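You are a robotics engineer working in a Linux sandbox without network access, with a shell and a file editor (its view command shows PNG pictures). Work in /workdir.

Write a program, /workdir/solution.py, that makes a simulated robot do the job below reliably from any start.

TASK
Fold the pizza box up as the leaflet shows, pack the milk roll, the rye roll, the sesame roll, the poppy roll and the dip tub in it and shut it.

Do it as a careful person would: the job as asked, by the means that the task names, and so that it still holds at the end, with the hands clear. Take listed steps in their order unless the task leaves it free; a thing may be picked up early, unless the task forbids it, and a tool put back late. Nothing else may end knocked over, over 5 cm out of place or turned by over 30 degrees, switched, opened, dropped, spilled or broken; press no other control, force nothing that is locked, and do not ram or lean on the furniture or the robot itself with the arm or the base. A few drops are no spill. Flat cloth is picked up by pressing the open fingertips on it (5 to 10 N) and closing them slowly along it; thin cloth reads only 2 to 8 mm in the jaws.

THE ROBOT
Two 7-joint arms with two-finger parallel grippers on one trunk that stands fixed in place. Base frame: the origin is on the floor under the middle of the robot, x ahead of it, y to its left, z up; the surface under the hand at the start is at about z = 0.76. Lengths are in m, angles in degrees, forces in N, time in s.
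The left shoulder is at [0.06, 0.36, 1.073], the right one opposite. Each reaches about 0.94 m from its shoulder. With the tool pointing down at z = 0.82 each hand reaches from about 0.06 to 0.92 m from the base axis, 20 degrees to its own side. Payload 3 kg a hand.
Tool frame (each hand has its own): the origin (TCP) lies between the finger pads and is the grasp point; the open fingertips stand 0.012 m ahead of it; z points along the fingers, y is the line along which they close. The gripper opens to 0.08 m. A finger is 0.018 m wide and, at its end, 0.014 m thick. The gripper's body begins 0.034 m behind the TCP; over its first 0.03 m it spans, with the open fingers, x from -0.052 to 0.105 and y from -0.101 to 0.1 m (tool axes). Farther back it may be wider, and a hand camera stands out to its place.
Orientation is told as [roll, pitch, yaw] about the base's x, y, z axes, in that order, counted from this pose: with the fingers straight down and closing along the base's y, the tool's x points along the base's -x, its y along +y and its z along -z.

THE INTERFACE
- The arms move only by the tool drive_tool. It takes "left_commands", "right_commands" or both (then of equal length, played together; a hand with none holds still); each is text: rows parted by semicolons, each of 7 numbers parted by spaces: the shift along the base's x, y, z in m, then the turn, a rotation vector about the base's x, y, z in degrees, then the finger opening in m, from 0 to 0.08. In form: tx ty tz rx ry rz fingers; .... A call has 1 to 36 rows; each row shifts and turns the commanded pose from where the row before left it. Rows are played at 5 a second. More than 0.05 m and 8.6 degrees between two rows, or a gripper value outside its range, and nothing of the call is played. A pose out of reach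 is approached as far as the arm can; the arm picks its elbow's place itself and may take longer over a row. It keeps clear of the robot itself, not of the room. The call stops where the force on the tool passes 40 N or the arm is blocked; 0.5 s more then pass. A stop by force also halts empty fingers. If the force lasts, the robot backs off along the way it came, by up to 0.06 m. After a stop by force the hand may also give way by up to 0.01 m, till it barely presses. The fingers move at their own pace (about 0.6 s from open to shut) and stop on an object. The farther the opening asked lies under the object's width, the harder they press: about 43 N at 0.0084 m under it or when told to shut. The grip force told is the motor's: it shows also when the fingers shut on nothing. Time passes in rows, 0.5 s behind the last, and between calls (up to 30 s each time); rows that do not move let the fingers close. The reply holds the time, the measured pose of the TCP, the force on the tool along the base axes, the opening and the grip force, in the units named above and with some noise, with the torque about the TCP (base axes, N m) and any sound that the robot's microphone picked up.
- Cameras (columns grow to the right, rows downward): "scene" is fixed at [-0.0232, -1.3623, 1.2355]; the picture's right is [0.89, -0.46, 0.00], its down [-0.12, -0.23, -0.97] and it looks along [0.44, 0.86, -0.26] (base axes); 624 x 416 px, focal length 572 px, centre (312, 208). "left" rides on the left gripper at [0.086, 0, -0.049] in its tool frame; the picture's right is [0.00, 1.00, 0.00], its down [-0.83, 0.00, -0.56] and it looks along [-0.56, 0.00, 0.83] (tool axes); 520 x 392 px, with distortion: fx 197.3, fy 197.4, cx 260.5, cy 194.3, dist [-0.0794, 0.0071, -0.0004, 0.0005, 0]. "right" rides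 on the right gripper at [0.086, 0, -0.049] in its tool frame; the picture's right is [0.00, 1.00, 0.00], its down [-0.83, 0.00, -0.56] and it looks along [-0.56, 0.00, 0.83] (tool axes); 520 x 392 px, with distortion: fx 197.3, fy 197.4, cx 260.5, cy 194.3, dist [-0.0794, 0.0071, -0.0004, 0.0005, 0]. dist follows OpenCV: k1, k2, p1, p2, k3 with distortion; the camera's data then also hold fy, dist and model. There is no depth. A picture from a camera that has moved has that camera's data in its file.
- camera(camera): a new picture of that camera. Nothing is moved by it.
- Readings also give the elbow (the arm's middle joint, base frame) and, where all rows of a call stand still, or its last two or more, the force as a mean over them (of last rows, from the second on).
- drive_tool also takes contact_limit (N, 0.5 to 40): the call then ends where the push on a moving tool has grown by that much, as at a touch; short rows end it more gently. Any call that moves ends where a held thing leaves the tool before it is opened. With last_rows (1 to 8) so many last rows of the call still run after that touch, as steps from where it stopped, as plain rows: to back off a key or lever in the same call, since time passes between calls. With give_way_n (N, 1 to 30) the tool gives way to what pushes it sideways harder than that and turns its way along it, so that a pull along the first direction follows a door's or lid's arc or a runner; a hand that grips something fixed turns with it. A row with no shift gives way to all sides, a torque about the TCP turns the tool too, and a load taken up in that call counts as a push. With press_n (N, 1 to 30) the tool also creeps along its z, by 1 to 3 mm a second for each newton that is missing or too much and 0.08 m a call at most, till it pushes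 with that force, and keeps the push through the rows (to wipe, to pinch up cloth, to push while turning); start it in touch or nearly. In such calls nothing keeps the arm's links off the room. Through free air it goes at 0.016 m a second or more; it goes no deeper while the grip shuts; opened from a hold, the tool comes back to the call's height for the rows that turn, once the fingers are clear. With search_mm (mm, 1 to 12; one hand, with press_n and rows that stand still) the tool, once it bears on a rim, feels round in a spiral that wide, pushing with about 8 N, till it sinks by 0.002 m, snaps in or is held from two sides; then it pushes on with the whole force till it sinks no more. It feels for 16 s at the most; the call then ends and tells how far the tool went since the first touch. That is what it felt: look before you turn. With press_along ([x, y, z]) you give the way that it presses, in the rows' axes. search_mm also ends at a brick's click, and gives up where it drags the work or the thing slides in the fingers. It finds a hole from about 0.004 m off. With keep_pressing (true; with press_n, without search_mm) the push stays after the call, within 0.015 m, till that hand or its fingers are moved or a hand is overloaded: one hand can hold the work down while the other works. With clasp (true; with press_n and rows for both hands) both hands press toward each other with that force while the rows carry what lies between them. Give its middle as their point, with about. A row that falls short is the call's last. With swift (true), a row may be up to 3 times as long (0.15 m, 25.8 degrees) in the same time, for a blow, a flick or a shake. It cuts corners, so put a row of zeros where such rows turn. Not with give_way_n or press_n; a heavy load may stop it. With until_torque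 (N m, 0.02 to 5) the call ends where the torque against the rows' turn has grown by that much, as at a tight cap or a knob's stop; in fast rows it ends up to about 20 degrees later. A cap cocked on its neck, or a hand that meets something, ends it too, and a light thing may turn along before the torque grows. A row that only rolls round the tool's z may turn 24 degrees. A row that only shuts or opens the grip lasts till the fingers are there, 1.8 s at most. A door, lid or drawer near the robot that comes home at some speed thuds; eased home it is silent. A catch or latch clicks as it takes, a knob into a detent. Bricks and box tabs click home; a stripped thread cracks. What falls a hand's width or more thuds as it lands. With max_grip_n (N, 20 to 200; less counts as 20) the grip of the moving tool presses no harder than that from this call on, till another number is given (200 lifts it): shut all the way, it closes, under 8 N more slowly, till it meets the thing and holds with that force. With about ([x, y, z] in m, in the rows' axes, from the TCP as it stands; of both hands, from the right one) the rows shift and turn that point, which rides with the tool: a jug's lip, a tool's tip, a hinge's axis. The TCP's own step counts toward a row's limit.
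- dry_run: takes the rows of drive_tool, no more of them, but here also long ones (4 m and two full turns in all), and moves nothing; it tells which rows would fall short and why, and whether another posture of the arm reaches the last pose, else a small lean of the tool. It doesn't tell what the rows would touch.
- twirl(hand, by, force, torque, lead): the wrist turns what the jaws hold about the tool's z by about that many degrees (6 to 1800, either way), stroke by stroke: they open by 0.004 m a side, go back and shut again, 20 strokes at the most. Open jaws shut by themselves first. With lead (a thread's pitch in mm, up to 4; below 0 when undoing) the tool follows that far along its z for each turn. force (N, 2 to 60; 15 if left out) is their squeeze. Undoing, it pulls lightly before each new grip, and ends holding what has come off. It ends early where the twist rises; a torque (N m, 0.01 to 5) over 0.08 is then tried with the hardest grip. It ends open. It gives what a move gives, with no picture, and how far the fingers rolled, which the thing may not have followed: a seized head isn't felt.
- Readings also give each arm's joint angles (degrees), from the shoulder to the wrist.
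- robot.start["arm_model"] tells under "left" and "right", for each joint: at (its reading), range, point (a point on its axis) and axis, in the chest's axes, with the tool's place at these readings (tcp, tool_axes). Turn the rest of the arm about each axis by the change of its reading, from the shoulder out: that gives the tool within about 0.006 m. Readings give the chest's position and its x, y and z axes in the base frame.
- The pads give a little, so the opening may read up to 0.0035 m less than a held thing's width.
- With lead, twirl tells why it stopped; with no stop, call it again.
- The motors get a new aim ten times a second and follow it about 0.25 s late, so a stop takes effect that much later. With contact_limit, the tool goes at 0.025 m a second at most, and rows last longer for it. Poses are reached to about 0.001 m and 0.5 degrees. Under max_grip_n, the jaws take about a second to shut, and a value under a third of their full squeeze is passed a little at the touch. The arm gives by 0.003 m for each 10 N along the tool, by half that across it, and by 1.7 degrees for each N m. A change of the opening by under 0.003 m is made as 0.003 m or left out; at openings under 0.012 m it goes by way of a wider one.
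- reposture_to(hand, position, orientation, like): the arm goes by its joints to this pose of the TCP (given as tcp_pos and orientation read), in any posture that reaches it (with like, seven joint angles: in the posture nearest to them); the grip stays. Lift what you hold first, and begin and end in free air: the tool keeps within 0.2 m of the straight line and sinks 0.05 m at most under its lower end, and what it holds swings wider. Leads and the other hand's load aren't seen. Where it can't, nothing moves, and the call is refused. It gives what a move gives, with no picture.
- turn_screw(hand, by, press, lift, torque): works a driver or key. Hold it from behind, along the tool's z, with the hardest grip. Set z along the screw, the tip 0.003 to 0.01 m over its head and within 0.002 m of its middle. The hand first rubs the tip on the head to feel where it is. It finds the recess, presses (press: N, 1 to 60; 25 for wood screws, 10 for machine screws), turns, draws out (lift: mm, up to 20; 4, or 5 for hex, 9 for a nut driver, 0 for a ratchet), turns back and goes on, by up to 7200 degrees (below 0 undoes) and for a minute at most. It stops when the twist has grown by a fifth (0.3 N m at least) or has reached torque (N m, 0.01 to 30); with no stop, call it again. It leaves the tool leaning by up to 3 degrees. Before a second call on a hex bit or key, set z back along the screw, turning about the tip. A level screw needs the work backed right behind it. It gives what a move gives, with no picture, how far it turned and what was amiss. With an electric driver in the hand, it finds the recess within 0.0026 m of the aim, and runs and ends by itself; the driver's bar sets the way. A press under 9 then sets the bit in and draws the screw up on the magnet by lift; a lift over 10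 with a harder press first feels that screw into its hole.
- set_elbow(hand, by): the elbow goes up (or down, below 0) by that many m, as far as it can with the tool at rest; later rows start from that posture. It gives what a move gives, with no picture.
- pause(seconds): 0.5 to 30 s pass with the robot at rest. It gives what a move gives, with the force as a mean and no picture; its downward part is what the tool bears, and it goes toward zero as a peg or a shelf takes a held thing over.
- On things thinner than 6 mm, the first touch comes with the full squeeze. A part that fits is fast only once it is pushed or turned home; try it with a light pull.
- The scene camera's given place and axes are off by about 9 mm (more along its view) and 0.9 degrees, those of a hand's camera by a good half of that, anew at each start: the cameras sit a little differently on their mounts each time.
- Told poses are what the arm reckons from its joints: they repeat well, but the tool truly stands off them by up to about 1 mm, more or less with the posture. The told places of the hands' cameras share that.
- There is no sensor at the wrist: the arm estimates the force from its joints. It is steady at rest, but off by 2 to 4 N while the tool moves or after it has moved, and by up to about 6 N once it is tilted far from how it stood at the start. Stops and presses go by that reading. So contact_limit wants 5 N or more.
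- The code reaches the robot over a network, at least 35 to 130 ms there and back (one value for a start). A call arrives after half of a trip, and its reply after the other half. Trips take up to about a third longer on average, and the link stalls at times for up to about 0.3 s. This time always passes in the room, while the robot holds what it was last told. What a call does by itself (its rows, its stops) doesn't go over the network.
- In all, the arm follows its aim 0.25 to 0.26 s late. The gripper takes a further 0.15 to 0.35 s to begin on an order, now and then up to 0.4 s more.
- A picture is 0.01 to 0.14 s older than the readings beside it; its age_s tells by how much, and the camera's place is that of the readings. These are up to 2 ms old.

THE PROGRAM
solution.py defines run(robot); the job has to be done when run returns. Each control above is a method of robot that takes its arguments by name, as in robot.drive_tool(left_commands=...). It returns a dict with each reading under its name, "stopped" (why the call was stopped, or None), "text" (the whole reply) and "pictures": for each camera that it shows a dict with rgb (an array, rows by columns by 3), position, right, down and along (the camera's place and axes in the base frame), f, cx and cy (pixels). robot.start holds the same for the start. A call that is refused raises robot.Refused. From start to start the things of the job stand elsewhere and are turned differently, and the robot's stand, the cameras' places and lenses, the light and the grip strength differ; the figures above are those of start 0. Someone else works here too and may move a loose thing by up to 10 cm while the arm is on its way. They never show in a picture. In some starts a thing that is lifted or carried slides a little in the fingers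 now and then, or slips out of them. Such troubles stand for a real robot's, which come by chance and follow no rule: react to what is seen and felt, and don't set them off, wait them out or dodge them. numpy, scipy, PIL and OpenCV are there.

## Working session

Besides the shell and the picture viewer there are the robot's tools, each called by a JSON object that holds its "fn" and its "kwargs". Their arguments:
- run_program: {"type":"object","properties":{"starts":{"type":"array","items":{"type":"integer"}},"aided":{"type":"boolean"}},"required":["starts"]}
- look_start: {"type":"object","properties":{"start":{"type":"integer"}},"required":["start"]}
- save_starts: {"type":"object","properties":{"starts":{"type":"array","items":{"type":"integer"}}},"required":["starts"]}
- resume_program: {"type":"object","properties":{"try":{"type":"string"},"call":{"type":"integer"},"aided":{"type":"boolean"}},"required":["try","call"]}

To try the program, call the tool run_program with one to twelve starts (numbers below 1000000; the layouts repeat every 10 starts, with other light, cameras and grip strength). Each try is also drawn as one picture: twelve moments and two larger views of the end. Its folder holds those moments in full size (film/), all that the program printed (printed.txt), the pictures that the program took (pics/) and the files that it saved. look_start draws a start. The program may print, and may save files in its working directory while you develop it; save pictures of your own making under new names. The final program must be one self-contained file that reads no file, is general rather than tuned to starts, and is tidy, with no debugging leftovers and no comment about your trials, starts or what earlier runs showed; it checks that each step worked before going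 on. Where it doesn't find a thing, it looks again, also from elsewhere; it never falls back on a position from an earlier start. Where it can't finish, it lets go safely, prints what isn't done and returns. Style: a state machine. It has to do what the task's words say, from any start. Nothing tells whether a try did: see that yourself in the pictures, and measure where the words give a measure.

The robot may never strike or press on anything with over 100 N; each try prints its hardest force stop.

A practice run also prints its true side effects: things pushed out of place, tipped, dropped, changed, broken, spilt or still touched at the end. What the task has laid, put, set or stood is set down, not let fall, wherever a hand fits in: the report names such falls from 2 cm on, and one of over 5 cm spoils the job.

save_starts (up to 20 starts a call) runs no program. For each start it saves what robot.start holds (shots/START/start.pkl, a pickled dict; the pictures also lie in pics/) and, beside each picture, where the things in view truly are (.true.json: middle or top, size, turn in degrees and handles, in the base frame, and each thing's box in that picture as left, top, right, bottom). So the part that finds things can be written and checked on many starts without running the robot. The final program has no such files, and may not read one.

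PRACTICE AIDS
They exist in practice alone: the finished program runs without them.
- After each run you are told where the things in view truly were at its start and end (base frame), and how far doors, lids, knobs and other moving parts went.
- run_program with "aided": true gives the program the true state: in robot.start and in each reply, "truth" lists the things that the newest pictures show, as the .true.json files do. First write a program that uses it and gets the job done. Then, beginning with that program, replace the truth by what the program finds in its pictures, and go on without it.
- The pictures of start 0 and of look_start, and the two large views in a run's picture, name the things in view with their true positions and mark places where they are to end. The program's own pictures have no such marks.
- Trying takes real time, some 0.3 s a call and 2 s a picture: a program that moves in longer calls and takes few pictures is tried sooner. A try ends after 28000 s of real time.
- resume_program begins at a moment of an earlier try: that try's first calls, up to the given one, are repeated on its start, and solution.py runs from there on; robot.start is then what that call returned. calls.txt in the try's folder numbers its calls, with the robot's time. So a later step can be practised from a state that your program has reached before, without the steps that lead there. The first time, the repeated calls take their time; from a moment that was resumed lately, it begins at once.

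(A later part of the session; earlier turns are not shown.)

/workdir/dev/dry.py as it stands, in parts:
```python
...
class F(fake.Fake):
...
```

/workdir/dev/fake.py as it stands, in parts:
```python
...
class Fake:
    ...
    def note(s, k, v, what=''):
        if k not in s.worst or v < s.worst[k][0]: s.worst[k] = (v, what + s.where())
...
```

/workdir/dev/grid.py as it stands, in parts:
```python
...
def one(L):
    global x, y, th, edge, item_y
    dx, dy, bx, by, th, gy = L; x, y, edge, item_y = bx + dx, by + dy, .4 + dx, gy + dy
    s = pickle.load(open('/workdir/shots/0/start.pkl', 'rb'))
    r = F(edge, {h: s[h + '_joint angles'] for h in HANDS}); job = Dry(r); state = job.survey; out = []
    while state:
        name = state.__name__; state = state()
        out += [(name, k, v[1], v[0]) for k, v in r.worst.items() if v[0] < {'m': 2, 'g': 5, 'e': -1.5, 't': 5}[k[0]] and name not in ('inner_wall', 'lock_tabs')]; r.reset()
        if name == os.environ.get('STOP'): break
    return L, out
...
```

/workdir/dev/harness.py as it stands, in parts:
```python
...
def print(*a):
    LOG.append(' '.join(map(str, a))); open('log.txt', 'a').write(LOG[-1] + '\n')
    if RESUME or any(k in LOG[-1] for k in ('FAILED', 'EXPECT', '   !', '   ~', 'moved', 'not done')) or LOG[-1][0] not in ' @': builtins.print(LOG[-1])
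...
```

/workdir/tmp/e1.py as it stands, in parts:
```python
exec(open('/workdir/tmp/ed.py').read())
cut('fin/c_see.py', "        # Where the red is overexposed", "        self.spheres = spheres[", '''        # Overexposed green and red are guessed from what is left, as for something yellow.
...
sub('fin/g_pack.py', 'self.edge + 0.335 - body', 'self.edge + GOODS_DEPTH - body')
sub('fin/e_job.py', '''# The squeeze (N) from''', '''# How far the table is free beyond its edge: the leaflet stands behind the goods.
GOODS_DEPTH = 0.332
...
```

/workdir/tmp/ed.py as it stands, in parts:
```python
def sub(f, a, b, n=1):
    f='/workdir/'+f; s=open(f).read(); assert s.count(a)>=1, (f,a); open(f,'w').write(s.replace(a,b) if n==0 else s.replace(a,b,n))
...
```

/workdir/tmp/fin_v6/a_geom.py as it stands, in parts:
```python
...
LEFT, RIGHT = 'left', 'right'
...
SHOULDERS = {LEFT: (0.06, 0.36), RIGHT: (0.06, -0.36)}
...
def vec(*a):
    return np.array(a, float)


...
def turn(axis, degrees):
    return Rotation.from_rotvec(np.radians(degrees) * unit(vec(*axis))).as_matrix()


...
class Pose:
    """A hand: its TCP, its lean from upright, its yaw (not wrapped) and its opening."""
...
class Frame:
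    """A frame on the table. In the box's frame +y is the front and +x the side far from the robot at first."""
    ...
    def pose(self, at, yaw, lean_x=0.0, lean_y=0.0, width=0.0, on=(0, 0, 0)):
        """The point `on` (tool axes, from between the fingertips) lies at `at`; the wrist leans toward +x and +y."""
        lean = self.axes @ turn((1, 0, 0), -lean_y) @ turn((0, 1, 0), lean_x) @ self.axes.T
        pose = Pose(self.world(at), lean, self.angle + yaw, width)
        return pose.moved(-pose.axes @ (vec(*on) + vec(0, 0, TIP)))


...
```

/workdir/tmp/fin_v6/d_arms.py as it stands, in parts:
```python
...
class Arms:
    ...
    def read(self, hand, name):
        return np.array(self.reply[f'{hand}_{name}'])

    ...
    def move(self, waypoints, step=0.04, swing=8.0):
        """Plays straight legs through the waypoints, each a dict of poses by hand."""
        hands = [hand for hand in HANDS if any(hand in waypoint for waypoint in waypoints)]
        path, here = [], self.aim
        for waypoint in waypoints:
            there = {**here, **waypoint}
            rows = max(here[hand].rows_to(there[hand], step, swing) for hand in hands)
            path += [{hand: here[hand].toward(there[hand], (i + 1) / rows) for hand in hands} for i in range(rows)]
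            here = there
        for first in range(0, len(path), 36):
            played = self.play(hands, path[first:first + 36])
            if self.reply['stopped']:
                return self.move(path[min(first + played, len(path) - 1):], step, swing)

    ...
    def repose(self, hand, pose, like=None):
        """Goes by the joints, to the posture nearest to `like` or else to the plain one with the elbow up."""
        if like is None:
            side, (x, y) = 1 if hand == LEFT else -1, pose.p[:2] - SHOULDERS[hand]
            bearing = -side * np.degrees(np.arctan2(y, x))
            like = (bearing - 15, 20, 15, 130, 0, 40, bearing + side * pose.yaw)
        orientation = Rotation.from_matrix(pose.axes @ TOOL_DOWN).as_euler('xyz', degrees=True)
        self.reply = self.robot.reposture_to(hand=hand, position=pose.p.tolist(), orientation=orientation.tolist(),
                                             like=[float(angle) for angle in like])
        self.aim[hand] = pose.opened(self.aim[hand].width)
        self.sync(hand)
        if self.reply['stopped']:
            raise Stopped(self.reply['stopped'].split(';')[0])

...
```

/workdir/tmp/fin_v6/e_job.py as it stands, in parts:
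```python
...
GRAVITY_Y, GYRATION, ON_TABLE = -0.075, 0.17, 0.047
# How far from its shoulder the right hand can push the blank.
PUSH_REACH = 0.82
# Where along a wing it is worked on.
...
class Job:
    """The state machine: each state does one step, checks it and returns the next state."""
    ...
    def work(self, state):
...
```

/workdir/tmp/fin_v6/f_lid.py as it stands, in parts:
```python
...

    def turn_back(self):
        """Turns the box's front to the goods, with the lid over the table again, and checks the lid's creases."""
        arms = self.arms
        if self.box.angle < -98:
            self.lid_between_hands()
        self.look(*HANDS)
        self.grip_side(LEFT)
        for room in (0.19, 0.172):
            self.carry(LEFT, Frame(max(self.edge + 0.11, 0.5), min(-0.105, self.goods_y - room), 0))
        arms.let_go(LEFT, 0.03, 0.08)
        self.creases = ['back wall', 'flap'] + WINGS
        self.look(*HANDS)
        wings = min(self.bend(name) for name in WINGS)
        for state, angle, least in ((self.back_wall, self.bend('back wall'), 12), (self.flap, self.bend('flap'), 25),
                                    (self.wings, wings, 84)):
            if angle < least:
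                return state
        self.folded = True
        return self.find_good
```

```bash
cd /workdir && cat dev/kin.py; cat dev/fake.py; cat fin/a_geom.py
```

```text
"""Offline arm model: forward/inverse kinematics and a rough clearance measure."""
import numpy as np
from scipy.spatial.transform import Rotation as Rot
DH = [(0, .333, 0), (0, 0, -90), (0, .316, 90), (.0825, 0, 90), (-.0825, .384, -90), (0, 0, 90), (.088, 0, 90)]
LO = np.array([-164, -99, -164, 6, -164, -33, -209.]); HI = np.array([164, 99, 164, 174, 164, 179, 119.])
def frames(h, j):
    s = 1 if h == 'right' else -1
    q = np.radians([s * j[0], j[1], s * j[2], -j[3], s * j[4], 180 - j[5], s * j[6] + 45])
    T = np.eye(4); T[:3, 3] = (0.06, -0.36 * s, 0.74); out = []
    for (a, d, al), t in zip(DH, q):
        ca, sa = np.cos(np.radians(al)), np.sin(np.radians(al)); c, n = np.cos(t), np.sin(t)
        T = T @ np.array([[c, -n, 0, a], [n * ca, c * ca, -sa, -d * sa], [n * sa, c * sa, ca, d * ca], [0, 0, 0, 1]]); out.append(T)
    E = np.eye(4); E[:3, :3] = Rot.from_euler('z', 135, degrees=True).as_matrix(); E[2, 3] = 0.207
    out.append(T @ E); return out
def jac(h, Fs):
    s = 1 if h == 'right' else -1; sg = [s, 1, s, -1, s, -1, s]; p = Fs[7][:3, 3]
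    return np.array([np.r_[np.cross(F[:3, 2], p - F[:3, 3]), F[:3, 2]] * g for F, g in zip(Fs[:7], sg)]).T
HOME = np.array([10, -10, 5, 125, 2, 65, 15.])
def ik(h, p, R, j, it=60, bias=0.05):
    a = ik0(h, p, R, j, it, bias)
    if a[1] < 0.001 and a[2] < 1: return a
    b = ik0(h, p, R, j, 40, 0, 3e-3, 36)
    return b if b[1] < a[1] + 0.02 else a
def ik0(h, p, R, j, it=60, bias=0.05, damp=1e-4, lo4=6):
    LO = globals()['LO'].copy(); LO[3] = lo4
    j = np.array(j, float)
    for k in range(it):
        Fs = frames(h, j); T = Fs[7]
        e = np.r_[p - T[:3, 3], Rot.from_matrix(R @ T[:3, :3].T).as_rotvec()]
        if np.linalg.norm(e) < 1e-4 and k > 5: break
        J = jac(h, Fs); Ji = J.T @ np.linalg.inv(J @ J.T + damp * np.eye(6))
        d = Ji @ e + (np.eye(7) - Ji @ J) @ (np.radians(HOME - j) * [1, 1, 1, 1, 1, 1, 0]) * bias * (k < 5)
        d *= min(1, 0.2 / max(1e-9, np.abs(d).max())); j = np.clip(j + np.degrees(d), LO, HI)
    return j, np.linalg.norm(e[:3]), np.degrees(np.linalg.norm(e[3:]))
def track(h, p, R, j):
    T = frames(h, j)[7]; p0, R0 = T[:3, 3], T[:3, :3]; rv = Rot.from_matrix(R @ R0.T).as_rotvec()
    n = int(max(np.linalg.norm(p - p0) / 0.03, np.linalg.norm(rv) / 0.12)) + 1
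    for i in range(1, n + 1): j, a, b = ik(h, p0 + (p - p0) * i / n, Rot.from_rotvec(rv * i / n).as_matrix() @ R0, j, it=8 if i < n else 40)
    return j, a, b
def spheres(h, j, w=0.08):
    Fs = frames(h, j); P = [F[:3, 3] for F in Fs]; out = []
    def seg(a, b, r, n, nm):
        for t in np.linspace(0, 1, n): out.append((a + (b - a) * t, r, nm))
    s = 1 if h == 'right' else -1
    seg(np.array([0.06, -0.36 * s, 0.78]), P[0], 0.075, 7, 'base'); seg(P[1] - Fs[1][:3, 2] * .06, P[1] + Fs[1][:3, 2] * .06, .06, 3, 'shoulder')
    seg(P[1], P[2], .06, 7, 'upper'); seg(P[3] - Fs[3][:3, 2] * .06, P[3] + Fs[3][:3, 2] * .06, .06, 3, 'elbow')
    a = P[4] - Fs[4][:3, 2] * .384
    seg(a, P[4] - Fs[4][:3, 2] * .22, .06, 4, 'fore'); seg(P[4] - Fs[4][:3, 2] * .2 + Fs[4][:3, 1] * .07, P[4] + Fs[4][:3, 1] * .08, .04, 5, 'fore2')
    seg(P[4] - Fs[4][:3, 1] * .01, P[4] + Fs[4][:3, 1] * .07, .058, 3, 'wrist'); seg(P[6] - Fs[6][:3, 2] * .05, P[6] + Fs[6][:3, 2] * .08, .047, 5, 'link7')
    T = Fs[7]; t = lambda *v: T[:3, 3] + T[:3, :3] @ np.array(v)
    for z in (-.058, -.08): seg(t(0, -.078, z), t(0, .078, z), .026, 7, 'hand')
    seg(t(.03, 0, -.1), t(.09, 0, -.062), .014, 4, 'stalk'); seg(t(.09, -.01, -.065), t(.09, .01, -.065), .022, 2, 'cam'); out.append((t(-.038, 0, -.08), .02, 'box'))
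    for g in (-1, 1): seg(t(0, g * (w / 2 + .007), .003), t(0, g * (w / 2 + .012), -.03), .011, 3, 'finger')
    return np.array([o[0] for o in out]), np.array([o[1] for o in out]), [o[2] for o in out]
def gap(A, B):
    D = np.linalg.norm(A[0][:, None] - B[0][None], axis=2) - A[1][:, None] - B[1][None]
    i, k = np.unravel_index(D.argmin(), D.shape); return D[i, k], A[2][i], B[2][k]
def selfgap(A):
    a = [i for i, n in enumerate(A[2]) if n in ('base', 'shoulder')]; b = [i for i, n in enumerate(A[2]) if n in ('fore2', 'wrist', 'link7', 'hand', 'stalk', 'cam', 'box')]
    sub = lambda I: (A[0][I], A[1][I], [A[2][i] for i in I]); return gap(sub(a), sub(b))
def check(tag, poses, J=None):
    """poses: {hand: [(p, R, w), ...]} tracked in turn from HOME"""
    S = {}; txt = tag; J = dict(J or {})
    for h, ps in poses.items():
        j = J.get(h, HOME)
        for p, R, w in ps: j, a, b = track(h, np.array(p), R, j)
        J[h] = j; S[h] = spheres(h, j, w)
        txt += ' | %s %s' % (h[0], np.round(j).astype(int).tolist()) + (' MISS %.0fmm %.0fdeg' % (a * 1000, b) if a > .001 or b > .5 else '')
        g = selfgap(S[h])
        if g[0] < .05: txt += ' SELF %.0f %s %s' % (g[0] * 1000, g[1], g[2])
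    if len(S) == 2: g = gap(S['left'], S['right']); txt += ' | gap %.0f %s %s' % (g[0] * 1000, g[1], g[2])
    print(txt); return J
def best(h, p, R, w=0.0, other=None, n=40, seed=0, top=2):
    rng = np.random.default_rng(seed); res = []
    for k in range(n):
        j0 = HOME + rng.normal(size=7) * [50, 40, 60, 30, 70, 40, 70]
        j, a, b = ik(h, np.array(p), R, np.clip(j0, LO, HI), it=80, bias=0)
        if a > .0005 or b > .3: continue
        S = spheres(h, j, w); m = np.min(np.minimum(j - LO, HI - j)); g = selfgap(S)[0]
        if other is not None: g = min(g, gap(S, other)[0])
        arm = [i for i, nm in enumerate(S[2]) if nm in ('elbow', 'fore', 'fore2', 'wrist')]
        low = np.min(S[0][arm, 2] - S[1][arm]) - 0.76
        res.append((min(m, 25) + min(g, .06) * 500 + min(low, .08) * 300 - 0.03 * np.abs(j - HOME)[:6].sum(), np.round(j).astype(int).tolist(), int(m), int(g * 1000), int(low * 1000)))
    return sorted(res, reverse=True)[:top]
"""Kinematic stand-in for the robot: min-norm IK, reports joint margins and clearances."""
import numpy as np, pickle
from scipy.spatial.transform import Rotation as Rot
import kin
R0 = np.diag([-1.0, 1.0, -1.0])
class Fake:
    class Refused(Exception): pass
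    def __init__(s, edge, j=None, bias=0.0):
        s.edge = edge; s.j = j or {'left': np.array([9.6, -17.9, 8.9, 125.2, 2.9, 72.4, 17.3]), 'right': np.array([2.0, -7.1, 3.3, 129.8, 0.5, 57.3, 4.9])}
        s.j = {h: np.array(v, float) for h, v in s.j.items()}
        s.w = {'left': 0.08, 'right': 0.08}; s.t = 0; s.bias = bias; s.cmd = {h: kin.frames(h, s.j[h])[7].copy() for h in s.j}; s.reset(); s.start = s.reply()
    def where(s):
        import sys
        f = sys._getframe(); out = []
        while f:
            if type(f.f_locals.get('self')).__name__ == 'Dry' and f.f_code.co_name not in ('view_from',): out.append('%s+%d' % (f.f_code.co_name, f.f_lineno - f.f_code.co_firstlineno))
            f = f.f_back
        return ' ' + '<'.join(out[:2])
    def reset(s): s.worst = {}
    def note(s, k, v, what=''):
        if k not in s.worst or v < s.worst[k][0]: s.worst[k] = (v, what + s.where())
    def report(s, tag):
        print('%-12s' % tag, *(['L', np.round(s.j['left']).astype(int).tolist(), 'R', np.round(s.j['right']).astype(int).tolist()] if getattr(s, 'verbose', 0) else []), '|', ' '.join('%s=%.0f(%s)' % (k, *v) for k, v in s.worst.items() if v[0] < {'m': 8, 'g': 20, 'e': -1.5, 't': 20}[k[0]])); s.reset()
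    def reply(s, text=''):
        r = {'stopped': None, 'text': text, 'time_s': s.t}
        for h in s.j:
            Fs = kin.frames(h, s.j[h]); T = Fs[7]
            r.update({h + '_tcp_pos': T[:3, 3].copy(), h + '_orientation': Rot.from_matrix(T[:3, :3] @ R0).as_euler('xyz', degrees=True), h + '_contact_force': [0, 0, 0], h + '_ft_torque': [0, 0, 0], h + '_gripper_width': max(s.w[h], 0.0027), h + '_finger_force': 0, h + '_joint angles': np.round(s.j[h], 1).tolist(), h + '_elbow': Fs[3][:3, 3]})
        return r
    def survey(s, hands):
        S = {h: kin.spheres(h, s.j[h], s.w[h]) for h in s.j}
        g = kin.gap(S['left'], S['right']); s.note('gap', g[0] * 1000, g[1] + '/' + g[2])
        for h in hands:
            m = np.minimum(s.j[h] - kin.LO, kin.HI - s.j[h]); m[3] = min(kin.HI[3] - s.j[h][3], s.j[h][3] - 27 + 10); s.note('m' + h[0], m.min(), 'j%d' % (m.argmin() + 1))
            g = kin.selfgap(S[h]); s.note('gself' + h[0], g[0] * 1000, g[2])
            C, r, n = S[h]; keep = np.array([k not in ('base', 'shoulder', 'finger') for k in n]); arm = np.array([k not in ('base', 'shoulder', 'finger', 'hand', 'cam', 'box', 'stalk') for k in n])
            d = np.hypot((s.edge - C[:, 0]).clip(0), (C[:, 2] - 0.76).clip(0)) - r + 0.022 * ~arm; d[~keep] = 9; s.note('table' + h[0], d.min() * 1000, n[d.argmin()])
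            d = np.hypot((C[:, 0] - 0.18).clip(0), (C[:, 2] - 0.74).clip(0)) - r; d[~keep] = 9; s.note('tplate' + h[0], d.min() * 1000, n[d.argmin()])
    def drive_tool(s, left_commands=None, right_commands=None, **kw):
        rows = {h: np.array([[float(x) for x in r.split()] for r in c.split(';')]) for h, c in (('left', left_commands), ('right', right_commands)) if c}
        for i in range(len(next(iter(rows.values())))):
            for h, R in rows.items():
                r = R[i]; assert np.linalg.norm(r[:3]) <= 0.05 and np.linalg.norm(r[3:6]) <= 8.6 and 0 <= r[6] <= 0.08, r
                T = s.cmd[h]; T[:3, 3] += r[:3]; T[:3, :3] = Rot.from_rotvec(r[3:6], degrees=True).as_matrix() @ T[:3, :3]; s.w[h] = r[6]
                s.j[h], a, b = kin.ik(h, T[:3, 3], T[:3, :3], s.j[h], it=25, bias=s.bias); s.note('err' + h[0], -max(a * 1000, b))
            s.t += 0.2; s.survey(rows)
        if getattr(s, 'trace', '') and s.trace in s.where(): print('    ', s.where(), *[(h[0], np.round(s.j[h]).astype(int).tolist()) for h in rows])
        s.t += 0.6; return s.reply()
    def pause(s, seconds): s.t += seconds; return s.reply()
    def reposture_to(s, hand, position, orientation, like=None):
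        R = Rot.from_euler('xyz', orientation, degrees=True).as_matrix() @ R0
        s.j[hand], a, b = kin.ik(hand, np.array(position), R, np.clip(like, kin.LO, kin.HI), it=100, bias=0); s.note('err' + hand[0], -max(a * 1000, b))
        s.cmd[hand] = kin.frames(hand, s.j[hand])[7].copy(); s.t += 3; return s.reply()
    def set_elbow(s, hand, by):
        T = s.cmd[hand]; z = lambda j: kin.frames(hand, j)[3][2, 3]; goal = z(s.j[hand]) + by
        for _ in range(200):
            j = s.j[hand]; n = np.linalg.svd(kin.jac(hand, kin.frames(hand, j)))[2][-1]
            c = min((kin.ik(hand, T[:3, 3], T[:3, :3], j + g * n, it=8, bias=0)[0] for g in (-1, 1)), key=lambda q: abs(z(q) - goal))
            if abs(z(c) - goal) >= abs(z(j) - goal): break
            s.j[hand] = c
        s.t += 2; return s.reply()
"""Folds the pizza box, packs four rolls and the dip tub in it and shuts it."""
import re
from collections import Counter
from contextlib import suppress
from itertools import product

import cv2
import numpy as np
from scipy.optimize import least_squares, linear_sum_assignment
from scipy.spatial.transform import Rotation

LEFT, RIGHT = 'left', 'right'
HANDS = (LEFT, RIGHT)
TABLE_Z = 0.76
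SHOULDERS = {LEFT: (0.06, 0.36), RIGHT: (0.06, -0.36)}
TIP = 0.012
TOOL_DOWN = np.diag([-1.0, 1.0, -1.0])


class Failed(Exception):
    """A step cannot be finished."""


# ---------------------------------------------------------------- geometry

def vec(*a):
    return np.array(a, float)


def sin(degrees):
    return np.sin(np.radians(degrees))


def cos(degrees):
    return np.cos(np.radians(degrees))


def unit(a):
    return a / np.maximum(np.linalg.norm(a, axis=-1, keepdims=True), 1e-12)


def turn(axis, degrees):
    return Rotation.from_rotvec(np.radians(degrees) * unit(vec(*axis))).as_matrix()


def wrap(degrees, near=0.0):
    return (degrees - near + 180) % 360 - 180 + near


class Pose:
    """A hand: its TCP, its lean from upright, its yaw (not wrapped) and its opening."""

    def __init__(self, p, lean, yaw, width):
        self.p, self.lean, self.yaw, self.width = vec(*p), lean, yaw, width
        self.axes = lean @ turn((0, 0, 1), yaw) @ TOOL_DOWN

    @staticmethod
    def from_axes(p, axes, near, width):
        back = -axes[:, 2]
        hinge = np.cross((0, 0, 1), back)
        lean = turn(hinge, np.degrees(np.arctan2(np.linalg.norm(hinge), back[2])))
        flat = lean.T @ axes @ TOOL_DOWN
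        return Pose(p, lean, wrap(np.degrees(np.arctan2(flat[1, 0], flat[0, 0])), near), width)

    def moved(self, shift):
        return Pose(self.p + shift, self.lean, self.yaw, self.width)

    def raised(self, dz):
        return self.moved(vec(0, 0, dz))

    def opened(self, width):
        return Pose(self.p, self.lean, self.yaw, width)

    def carried(self, start, goal):
        """This pose, if it rides along with a frame from `start` to `goal`."""
        swing = goal.axes @ start.axes.T
        return Pose(goal.world(start.local(self.p)), swing @ self.lean @ swing.T, self.yaw + goal.angle - start.angle, self.width)

    def rows_to(self, other, step, swing):
        lean = np.degrees(Rotation.from_matrix(other.lean @ self.lean.T).magnitude())
        rows = max(np.linalg.norm(other.p - self.p) / step, (abs(other.yaw - self.yaw) + lean) / swing)
        return max(1, int(np.ceil(rows - 1e-6)))

    def toward(self, other, share):
        swing = Rotation.from_matrix(other.lean @ self.lean.T).as_rotvec()
        return Pose(self.p + share * (other.p - self.p), Rotation.from_rotvec(share * swing).as_matrix() @ self.lean,
                    self.yaw + share * (other.yaw - self.yaw), other.width)


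class Frame:
    """A frame on the table. In the box's frame +y is the front and +x the side far from the robot at first."""

    def __init__(self, x, y, angle):
        self.x, self.y, self.angle = x, y, angle
        self.origin, self.axes = vec(x, y, TABLE_Z), turn((0, 0, 1), angle)

    def world(self, points):
        return self.origin + np.asarray(points, float) @ self.axes.T

    def local(self, points):
        return (np.asarray(points, float) - self.origin) @ self.axes

    def way(self, *direction):
        return self.axes @ vec(*direction)

    def toward(self, other, share):
        return Frame(*((1 - share) * vec(self.x, self.y, self.angle) + share * vec(other.x, other.y, other.angle)))

    def turned(self, angle, about):
        pivot = self.world(about)
        return Frame(*(pivot + turn((0, 0, 1), angle) @ (self.origin - pivot))[:2], self.angle + angle)

    def pose(self, at, yaw, lean_x=0.0, lean_y=0.0, width=0.0, on=(0, 0, 0)):
        """The point `on` (tool axes, from between the fingertips) lies at `at`; the wrist leans toward +x and +y."""
        lean = self.axes @ turn((1, 0, 0), -lean_y) @ turn((0, 1, 0), lean_x) @ self.axes.T
        pose = Pose(self.world(at), lean, self.angle + yaw, width)
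        return pose.moved(-pose.axes @ (vec(*on) + vec(0, 0, TIP)))


BASE = Frame(0.0, 0.0, 0.0)
```

```bash
cd /workdir && time DX='(-.1,.15)' DY='(0,-.05,-.1)' python dev/grid.py 2>&1 | cut -c1-420; echo ------; time DX='(-.1,-.05,0,.1)' DY='(.05,.1)' python dev/grid.py 2>&1 | cut -c1-420
```

```text
front_ears ml j4 fold_ear+17<fold_ears+4 -10,0-:2 -10,0+:2 -10,-5-:2 15,-5+:-9 15,-10-:-9 15,-10+:0
front_ears gselfr fore2 front_ears+2 -10,0-:2 -10,0+:1 -10,-5-:1 -10,-5+:-4 -10,-10-:-4 -10,-10+:1
square_sides gselfr fore2 look+8<square_sides+11 -10,0-:3 -10,0+:1 -10,-5-:1 -10,-5+:-1 -10,-10-:-1 -10,-10+:3
wings tabler hand wings+13 -10,0-:4 -10,0+:4 -10,-5-:4 -10,-5+:4 -10,-10-:4 -10,-10+:4
wings tablel hand wings+13 -10,0-:4 -10,0+:4 -10,-5-:4 -10,-5+:4 -10,-10-:4 -10,-10+:4
front_wall gselfr fore2 front_wall+15 -10,0+:4 -10,-5-:4 -10,-5+:-5 -10,-10-:-5 -10,-10+:-5
start_far_side gap hand/base start_far_side+17 -10,-10+:-15
near_side gap link7/base fold_side+16<near_side+3 -10,-10+:2
far_side errr  fold_side+14<far_side+2 15,0-:-25 15,-5-:-16 15,-10-:-5 15,-10+:-3
far_side mr j4 fold_side+16<far_side+2 15,0-:-11 15,-10-:-5 15,-10+:-7
stow errl  set_down+16<stow+4 15,0-:-15 15,0+:-15 15,-5-:-15 15,-5+:-20 15,-10-:-20 15,-10+:-52
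stow ml j4 set_down+8<stow+4 15,0-:1 15,0+:2 15,-5-:2 15,-5+:0 15,-10-:0
survey errr  survey+13 15,0+:-30 15,-5+:-32 15,-10+:-39
survey mr j4 survey+13 15,0+:-8 15,-5+:-9
place_blank errr  place_blank+32 15,0+:-52 15,-5+:-46 15,-10+:-40
place_blank mr j4 place_blank+31 15,0+:0 15,-5+:0 15,-10+:0
start_far_side errl  start_far_side+5 15,-5+:-17 15,-10+:-44
far_side errl  far_side+1 15,-5+:-23 15,-10+:-42
back_ears errl  stand_aside+2<shift_blank+5 15,-5+:-17 15,-10+:-40
back_ears ml j4 stand_aside+2<shift_blank+5 15,-5+:-4
front_ears errl  fold_ear+14<fold_ears+4 15,-5+:-24 15,-10-:-24 15,-10+:-50
square_sides errl  square_sides+8 15,-5+:-27 15,-10-:-27 15,-10+:-58
square_sides ml j4 square_sides+8 15,-5+:-1 15,-10-:-1 15,-10+:-1
grasp ml j4 sight+2<grasp+7 15,-5+:-7 15,-10-:-7 15,-10+:-9
grasp errl  grasp+21 15,-5+:-16 15,-10-:-16 15,-10+:-35
near_side errl  look+11<near_side+5 15,-10+:-8
find_good errl  find_good+5 15,-10+:-6
raise_lid errl  look+8<raise_lid+4 15,-10+:-8
------
front_ears ml j7 fold_ear+14<fold_ears+4 -10,5-:2 -10,5+:2 -10,10-:2 -10,10+:2
front_ears gselfr fore2 front_ears+2 -10,5-:2 -10,5+:2 -10,10-:2 -10,10+:2
square_sides gselfr fore2 look+8<square_sides+11 -10,5-:3 -10,5+:3 -10,10-:3 -10,10+:3
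wings tabler hand wings+13 -10,5-:4 -10,5+:4 -10,10-:4 -10,10+:4
wings tablel hand wings+13 -10,5-:4 -10,5+:4 -10,10-:4 -10,10+:4
near_side errl  near_side+4 -10,10-:-6
near_side ml j4 near_side+4 -10,10-:0
place_blank errr  place_blank+32 10,5+:-16 10,10+:-28
place_blank mr j4 place_blank+33 10,5+:1 10,10+:-7
far_side errr  fold_side+14<far_side+2 10,10-:-4
far_side mr j4 fold_side+15<far_side+2 10,10-:-5
real	0m54.150s
user	1m41.944s
sys	0m0.083s

real	1m5.554s
user	2m9.314s
sys	0m0.082s
```

```bash
cd /workdir && cat > tmp/e2.py <<'E'
exec(open('/workdir/tmp/ed.py').read())
sub('fin/a_geom.py', """SHOULDERS = {LEFT: (0.06, 0.36), RIGHT: (0.06, -0.36)}
TIP = 0.012
""", """SHOULDERS = {LEFT: (0.06, 0.36), RIGHT: (0.06, -0.36)}
SHOULDER_Z = 1.073
# The wrist's centre lies so far behind the fingertips and off the hand's axis, and gets so far from the shoulder.
WRIST_BACK, WRIST_OFF, ARM_LENGTH = 0.219, 0.088, 0.712
TIP = 0.012
""")
sub('fin/a_geom.py', """    def rows_to(self, other, step, swing):""", """    def within_reach(self, hand):
        \"\"\"This pose, leaning about the fingertips toward the shoulder if the arm is too short for it otherwise.\"\"\"
        tips = self.p + TIP * self.axes[:, 2]
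        way = tips - vec(*SHOULDERS[hand], SHOULDER_Z)
        for angle in np.arange(0, 15.1, 0.5):
            swing = turn(np.cross(self.axes[:, 2], way), angle)
            fingers = swing @ self.axes[:, 2]
            if np.hypot(way @ fingers - WRIST_BACK, np.linalg.norm(np.cross(way, fingers)) - WRIST_OFF) < ARM_LENGTH:
                break
        return Pose(tips - TIP * fingers, swing @ self.lean, self.yaw, self.width)

    def rows_to(self, other, step, swing):""")
sub('fin/d_arms.py', """            there = {**here, **waypoint}
""", """            there = {**here, **{hand: pose.within_reach(hand) for hand, pose in waypoint.items()}}
""")
sub('fin/d_arms.py', """        if like is None:
            side,""", """        pose = pose.within_reach(hand)
        if like is None:
            side,""")
sub('fin/f_lid.py', """    def turn_back(self):""", """    def packing_place(self, room):
        \"\"\"Beside the goods, and as far onto the table as lets the left hand reach into the box.\"\"\"
        y, (shoulder_x, shoulder_y) = min(-0.105, self.goods_y - room), SHOULDERS[LEFT]
        farthest = shoulder_x + np.sqrt(max(0.0, PACK_REACH ** 2 - (shoulder_y - y) ** 2))
        return Frame(max(0.5, np.clip(farthest, self.edge + 0.075, self.edge + 0.11)), y, 0)

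    def turn_back(self):""")
sub('fin/f_lid.py', """Frame(max(self.edge + 0.11, 0.5), min(-0.105, self.goods_y - room), 0))""", """self.packing_place(room))""")
sub('fin/e_job.py', """# How far from its shoulder the right hand can push the blank.
PUSH_REACH = 0.82""", """# How far from its shoulder the right hand can push the blank, and how far from the left one the box may stand to be packed.
PUSH_REACH, PACK_REACH = 0.82, 0.733""")
E
python tmp/e2.py && cat >> dev/dry_stubs.py <<'E'
_wr = Pose.within_reach
LEANS = {}
def _wr2(self, hand):
    p = _wr(self, hand); a = np.degrees(np.arccos(np.clip(p.axes[:, 2] @ self.axes[:, 2], -1, 1)))
    if a > 0.2: F.last.note('lean' + hand[0], -a)
    return p
Pose.within_reach = _wr2
_init = F.__init__
def _init2(s, *a, **k): F.last = s; _init(s, *a, **k)
F.__init__ = _init2
E
sed -i "s/{'m': 8, 'g': 20, 'e': -1.5, 't': 20}/{'m': 8, 'g': 20, 'e': -1.5, 't': 20, 'l': 0}/" dev/fake.py && sed -i "s/{'m': 2, 'g': 5, 'e': -1.5, 't': 5}/{'m': 2, 'g': 5, 'e': -1.5, 't': 5, 'l': 0}/" dev/grid.py && python dev/dry.py 0123456789 2>&1 | grep -v "^inner_wall\|^lock_tabs\|^time\|flap  *| ml=8" ; DX='(.05,.1,.15)' DY='(.05,0,-.05,-.1,-.15)' python dev/grid.py 2>&1 | cut -c1-330
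```

```text
== layout 0
== layout 1
== layout 2
== layout 3
== layout 4
== layout 5
== layout 6
== layout 7
== layout 8
== layout 9
place_blank leanr  place_blank+31 5,5-:0 10,5+:-10 10,0+:-4 10,-5+:-1 15,5+:-15 15,0+:-15 15,-5+:-15 15,-10+:-15 15,-15+:-15
start_far_side leanl  start_far_side+5 5,-15+:-4 10,-10+:-7 10,-15+:-15 15,-5+:-4 15,-10+:-14 15,-15+:-15
far_side leanl  far_side+1 5,-15+:-4 10,-10+:-7 10,-15+:-15 15,-5+:-2 15,-10+:-15 15,-15+:-15
front_ears leanl  fold_ear+14<fold_ears+4 5,-15+:-5 10,-10+:-6 10,-15-:-6 10,-15+:-15 15,-5+:-8 15,-10-:-8 15,-10+:-15 15,-15-:-15 15,-15+:-15
square_sides leanl  square_sides+8 5,-15+:-8 10,-10+:-8 10,-15-:-8 10,-15+:-15 15,0+:-1 15,-5-:-1 15,-5+:-9 15,-10-:-9 15,-10+:-15 15,-15-:-15 15,-15+:-15
stow leanl  set_down+8<stow+4 5,-15+:-2 10,-15+:-10 15,-10+:-10 15,-15-:-10 15,-15+:-15
survey leanr  survey+13 10,-15+:-2 15,5-:-1 15,5+:-9 15,0+:-9 15,-5+:-10 15,-10+:-12 15,-15+:-15
start_far_side gap hand/fore2 start_far_side+20 10,-15+:-3 15,-15+:-11
start_far_side errl  start_far_side+5 10,-15+:-20 15,-15+:-27
start_far_side ml j4 start_far_side+16 10,-15+:-8
near_side leanl  look+8<near_side+5 10,-15+:-11 15,-10+:-4 15,-15+:-15
far_side errl  far_side+1 10,-15+:-20 15,-15+:-32
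square_sides errl  square_sides+8 10,-15+:-4 15,-10+:-23 15,-15-:-23 15,-15+:-40
grasp leanl  sight+2<grasp+7 10,-15+:-6 15,0+:-2 15,-5-:-2 15,-5+:-7 15,-10-:-7 15,-10+:-13 15,-15-:-13 15,-15+:-15
far_side leanr  fold_side+14<far_side+2 15,5-:-12 15,5+:-3 15,0-:-8 15,-5-:-5 15,-5+:-2 15,-10-:-3 15,-10+:-3 15,-15-:-2 15,-15+:-4
wings leanr  lid_between_hands+6<wings+5 15,5-:-1 15,5+:-1 15,0-:-1 15,0+:-1 15,-5-:-1 15,-5+:-1 15,-10-:-1 15,-10+:-2 15,-15-:-2 15,-15+:-3
place_blank errr  place_blank+32 15,5+:-33 15,0+:-23 15,-5+:-16 15,-10+:-12 15,-15+:-10
place_blank mr j4 place_blank+33 15,0+:0 15,-5+:-4 15,-10+:0 15,-15+:0
front_ears errl  fold_ear+14<fold_ears+4 15,-10+:-3 15,-15-:-3 15,-15+:-34
front_ears ml j4 fold_ear+14<fold_ears+4 15,-10+:-10 15,-15-:-10 15,-15+:-7
square_sides ml j4 square_sides+8 15,-10+:1 15,-15-:1
far_side tablel hand far_side+1 15,-15+:4
back_ears leanl  back_ears+5 15,-15+:-1
turn_back leanl  grip_side+11<turn_back+6 15,-15+:-7
stow errl  set_down+14<stow+4 15,-15+:-14
stow ml j4 stow+2 15,-15+:-11
grasp errl  grasp+19 15,-15+:-23
grasp ml j4 grasp+21 15,-15+:-7
raise_lid leanl  look+8<raise_lid+4 15,-15+:-1
```

```bash
cd /workdir && cat dev/harness.py; cat mk.py; cat tmp/x63.py | head -30
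```

```text
# ================================================================ development harness
import pickle, base64, time, traceback
TRUE_NAMES = {'right side': ('side', NEAR), 'left side': ('side', FAR), 'right lid wing': ('wing', NEAR), 'left lid wing': ('wing', FAR), 'lid flap': 'flap',
              'right front ear': ('ear', NEAR, FRONT), 'right back ear': ('ear', NEAR, BACK), 'left front ear': ('ear', FAR, FRONT), 'left back ear': ('ear', FAR, BACK)}
PIV = {'right side': (-.0915, 0), 'left side': (.0915, 0), 'front wall': (0, .0965), 'back wall': (0, -.0965)}
def short(k):
    return ''.join(w[0] for w in k.split()) if isinstance(k, str) and ' ' in k else k if isinstance(k, str) else k[0][0] + 'nf'[k[1] > 0] + ('BF'[k[2] > 0] if len(k) > 2 else '')
def true_box(T):
    T = {k.replace('pizza box ', ''): t for k, t in T.items()}
    bends = {TRUE_NAMES.get(k, k): t['now'] for k, t in T.items() if 'now' in t}
    t = T.get('pizza box')
    if not t: return None, bends
    th = wrap(t['yaw'] - 180)
    A = np.array([(0, 0)] + [PIV[k] for k in PIV if k in T], float); B = np.array([t['centre'][:2]] + [T[k]['pivot'][:2] for k in PIV if k in T]); a, c = A - A.mean(0), B - B.mean(0)
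    if len(A) > 2: th = 0.4 * th + 0.6 * np.degrees(np.arctan2((a[:, 0] * c[:, 1] - a[:, 1] * c[:, 0]).sum(), (a * c).sum()))
    return Frame(*(B.mean(0) - turn((0, 0, 1), th)[:2, :2] @ A.mean(0)), th), bends
class Spy:
    def __init__(s, robot): s.r, s.T, s.n, s.start, s.Refused = robot, {}, CALL0, robot.start, robot.Refused; s.felt = []; s.hand = LEFT
    def __getattr__(s, name):
        def call(**kw):
            try: r = getattr(s.r, name)(**kw); s.n += 1
            except s.Refused as e: print('   ! refused', s.n, s.job.state, name, kw.get('hand'), str(e)[:100], [s.job.arms.reply[h + '_joint angles'] for h in HANDS]); raise
            if name == 'camera': s.T.update({t['name']: t for t in r.get('truth', [])})
            else: s.T = {}
            if name == 'pause': s.felt.append('%.1f/%.1f' % (r[s.hand + '_gripper_width'] * 1000, r[s.hand + '_finger_force']))
            if r.get('stopped'): print('   -' if 'left the tool' in r['stopped'] and s.job.state in ('grasp', 'exp', 'inner_wall', 'square_wings') else '   !', s.n, s.job.state, r['stopped'][:90])
            for l in r['text'].split('\n'):
                if 'out of reach' in l: print('   !', s.n, l[:200])
                if l.startswith('heard') and 'click' not in l: print('   ~', s.n, l[:80])
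            return r
        return call
_squeeze = Arms.squeeze
def squeeze(self, hand):
    self.robot.felt = []; self.robot.hand = hand; r = _squeeze(self, hand)
    print('   feel %.1f %.1f/%.1f' % (self.aim[hand].width * 1000, self.read(hand, 'gripper_width') * 1000, self.read(hand, 'finger_force')), *self.robot.felt, '= %.2f' % r); return r
Arms.squeeze = squeeze
class Dev(Job):
    def view(self, hand):
        v = Job.view(self, hand)
        if SAVE and hand == LEFT and self.state in ('survey_goods', 'find_good', 'grasp', 'stow', 'tuck_flap'):
            pickle.dump({'view': (v.hand, v.picture, v.spheres, v.mount.copy()), 'true': {k: t for k, t in self.robot.T.items() if k in GOODS}, 'box': self.box and vars(self.box), 'edge': self.edge, 'state': self.state, 'good': self.good, 'packed': list(self.packed), 'hand': (self.arms.aim[LEFT].p, self.arms.aim[LEFT].yaw)}, open('goods%03d.pkl' % self.robot.n, 'wb'))
        return v
    def calibrate(self, hand, views): self.logged(lambda: Job.calibrate(self, hand, views), views, [], True)
    def locate(self, views): self.logged(lambda: Job.locate(self, views), views, self.creases)
    def logged(self, call, views, creases, calibrate=False):
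        before = (self.box, dict(self.bends)); error = None
        try: call()
        except Failed as e: error = e
        F, bends = true_box(self.robot.T); ag = '%d/%d' % agreement(views, self.box, self.bends)
        if SAVE: pickle.dump({'views': [(v.hand, v.picture, v.spheres, v.mount.copy()) for v in views], 'before': (vars(before[0]), before[1]), 'creases': list(creases), 'true': F and vars(F), 'bends': bends, 'state': self.state}, open('look%03d.pkl' % self.robot.n, 'wb'))
        if F:
            e = F.local(self.box.origin) * 1000
            print('   look %d (%.3f %.3f %.1f) err %.1f %.1f %.1f %s |' % (self.robot.n, F.x, F.y, F.angle, e[0], e[1], self.box.angle - F.angle, ag), ' '.join('%s %.0f/%s' % (short(k), self.bends.get(k, 0), '%.0f' % bends[k] if k in bends else '?') for k in creases))
            if CHEAT == 1 and not calibrate: self.box = F; self.bends.update(bends); error = None
        else: print('   look %d (%.3f %.3f %.1f) %s |' % (self.robot.n, self.box.x, self.box.y, self.box.angle, ag), ' '.join('%s %.0f' % (short(k), self.bends.get(k, 0)) for k in creases))
        if error: raise error
    def sight(self, pose, reach):
        old = dict(self.goods); R = Job.sight(self, pose, reach); found = self.goods[self.good] if R else None
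        if self.state == 'stow':
            if R: print('   ! stayed behind', self.robot.n, self.good)
            return R
        t = self.robot.T.get(self.good); true = t and Good(*t['centre'][:2], t['yaw'], round(t['foot_top_z'][0] - TABLE_Z, 4))
        if true and self.good in old and self.state == 'grasp' and np.linalg.norm(true.origin - old[self.good].origin) > 0.02: print('   moved', self.good, np.round((true.origin - old[self.good].origin)[:2] * 1000), true.floor, 'hand z', round(self.arms.aim[LEFT].p[2] - 0.772, 3))
        if true: print('   see', self.robot.n, self.good, found and '%s yaw %.0f floor %.3f/%.3f' % (np.round((found.origin - true.origin)[:2] * 1000), wrap(4 * (found.angle - true.angle)) / 4, found.floor, true.floor), 'lies %s tilt %.0f' % (np.round((self.box.local(true.origin)[:2] - SPOTS[GOODS.index(self.good)][:2]) * 1000), t['tilt']) if abs(self.box.local(true.origin)[1]) < .09 else '')
        else: print('   see', self.robot.n, self.good, bool(found), len(self.goods))
        return R
    def peek(self, tag, cameras=('scene', LEFT)):
        if not VERBOSE: return
        if self.state == 'stow':
            self.view(LEFT); t = self.robot.T.get(self.good); a = self.arms.aim[LEFT]
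            return print('   peek', self.robot.n, tag, t and np.round(a.axes.T @ (t['centre'] - a.p) * 1000), t and t['tilt'], self.arms.read(LEFT, 'gripper_width'), self.arms.read(LEFT, 'finger_force'))
        for c in cameras: self.robot.camera(camera=c)
        F, b = true_box(self.robot.T); print('   peek', self.robot.n, tag, F and np.round(self.box.local(F.origin)[:2] * 1000), F and round(F.angle - self.box.angle, 1), ' '.join('%s %.0f' % (short(k), b[k]) for k in (['back wall', 'lid', 'flap'] + WINGS if self.locked else self.creases) if k in b), np.round(self.arms.read(LEFT, 'contact_force')), np.round(self.arms.read(RIGHT, 'contact_force')), [float(self.arms.read(h, 'finger_force')) for h in HANDS])
    def step(self, state):
        self.state = state.__name__
        pickle.dump({'state': self.state, 'job': {k: v for k, v in vars(self).items() if k not in ('robot', 'arms', 'box', 'goods')}, 'goods': {k: (g.x, g.y, g.angle, g.floor) for k, g in self.goods.items()}, 'grips': self.arms.grips, 'box': self.box and (self.box.x, self.box.y, self.box.angle),
                     'aim': {h: (p.p, p.lean, p.yaw, p.width) for h, p in self.arms.aim.items()}, 'holds': self.arms.holds, 'reply': {k: v for k, v in self.arms.reply.items() if k not in ('pictures', 'truth')}}, open('state%03d.pkl' % self.robot.n, 'wb'))
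        print('@%d %s' % (self.robot.n, self.state))
        if self.state == STOP: return None
        try: return state(self)
        except Failed as e:
            if RETRY: raise
            print('   FAILED', e); return None
STATES = 'survey survey_table survey_goods place_blank start_far_side near_side far_side back_ears front_ears square_sides front_wall inner_wall lock_tabs back_wall flap wings square_wings turn_back find_good grasp stow raise_lid tuck_flap press_lid'.split()
def _wrap(name):
    def state(self): return self.step(getattr(Job, name))
    state.__name__ = name; setattr(Dev, name, state)
for _name in STATES: _wrap(_name)
import builtins
LOG = []
def print(*a):
    LOG.append(' '.join(map(str, a))); open('log.txt', 'a').write(LOG[-1] + '\n')
    if RESUME or any(k in LOG[-1] for k in ('FAILED', 'EXPECT', '   !', '   ~', 'moved', 'not done')) or LOG[-1][0] not in ' @': builtins.print(LOG[-1])
def run(robot):
    spy = Spy(robot)
    if RESUME:
        S = pickle.loads(base64.b64decode(RESUME)); spy.start = S['reply']; job = Dev(spy); vars(job).update(S['job']); job.box = S['box'] and Frame(*S['box'])
        job.arms.aim = {h: Pose(*p) for h, p in S['aim'].items()}; job.arms.holds = S['holds']; job.arms.grips = S.get('grips', set()); job.goods = {k: Good(*g) for k, g in S.get('goods', {}).items()}; state = getattr(job, S['state'])
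    else: job = Dev(spy); state = job.survey
    spy.job = job
    if TRACE:
        play = job.arms.play
        def traced(hands, path):
            done = 0
            if len(path) < 12: return play(hands, path)
            for i in range(0, len(path), TRACE):
                done += play(hands, path[i:i + TRACE])
                if job.arms.reply['stopped']: break
                job.peek('%s %d/%d w %.4f %.4f' % (''.join(h[0] for h in hands), done, len(path), *[job.arms.read(h, 'gripper_width') for h in HANDS]), ('scene', hands[0]))
            return done
        job.arms.play = traced
    if 'exp' in globals(): job.state = 'exp'; return exp(job)
    job.work(state)
"""mk.py [final] [RESUME=run@call] [STOP=state] [CHEAT=1] [SAVE=1] [VERBOSE=0] [RETRY=1]"""
import sys, glob, base64, subprocess
src = ''.join(open(f).read() for f in sorted(glob.glob('/workdir/fin/*.py')))
if 'final' not in sys.argv:
    o = dict(RESUME='', STOP='', CHEAT='0', SAVE='1', VERBOSE='1', RETRY='0', TRACE='0', EXP=''); o.update(a.split('=') for a in sys.argv[1:]); call = 0; blob = ''
    if o['RESUME']:
        run, call = o['RESUME'].split('@'); call = int(call)
        f = glob.glob('/workdir/runs/%s*/**/state%03d.pkl' % (run, call), recursive=True)[0]; blob = base64.b64encode(open(f, 'rb').read()).decode(); print('resume', f)
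    src += '\n\nRESUME = %r\nCALL0 = %d\nSTOP = %r\n' % (blob, call, o['STOP']) + ''.join('%s = %s\n' % (k, o[k]) for k in ('CHEAT', 'SAVE', 'VERBOSE', 'RETRY', 'TRACE')) + open('/workdir/dev/harness.py').read()
if 'final' not in sys.argv and o['EXP']: src += open('/workdir/tmp/%s.py' % o['EXP']).read()
open('/workdir/solution.py', 'w').write(src)
subprocess.run([sys.executable, '-c', 'import solution'], cwd='/workdir')


def exp(job):
    """Lets chosen goods go near the end of their carry, as a slip would; None: only the report, the good stays in the hand."""
    arms, real, done = job.arms, Arms.go, set()
    SHORT = {'dip tub': 0.045}
    def go(self, hand, *poses, **pace):
        if job.state == 'stow' and pace.get('step') == 0.025 and job.good in SHORT and job.good not in done:
            done.add(job.good); a, b = poses
            if SHORT[job.good]:
                near = a.toward(b, 1 - SHORT[job.good] / np.linalg.norm(b.p - a.p))
                real(self, hand, a, near, near, *[near.opened(0.07)] * 4, *[near] * 4, b, **pace)
            else: real(self, hand, *poses, **pace)
            self.slips += 1; print('   injected slip', job.good)
        else: real(self, hand, *poses, **pace)
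    Arms.go = go
    job.work(job.stow)
```

```bash
cd /workdir && cat > tmp/x64.py <<'E'


_wr = Pose.within_reach
def exp(job):
    """Works as if the goods lay much nearer to the box, so that the left arm is at the end of its reach."""
    real, seen = Job.survey_goods, set()
    def survey_goods(self):
        state = real(self); self.goods_y = 0.005; return state
    Job.survey_goods = survey_goods
    def within_reach(self, hand):
        p = _wr(self, hand); a = round(np.degrees(np.arccos(np.clip(p.axes[:, 2] @ self.axes[:, 2], -1, 1))))
        if a > 0 and (job.state, hand, a // 3) not in seen: seen.add((job.state, hand, a // 3)); print('   ~ lean', job.robot.n, job.state, hand, a)
        return p
    Pose.within_reach = within_reach
    job.work(job.survey)
E
python mk.py EXP=x64 RETRY=1 SAVE=0 VERBOSE=0
```

```text
(no output)
```

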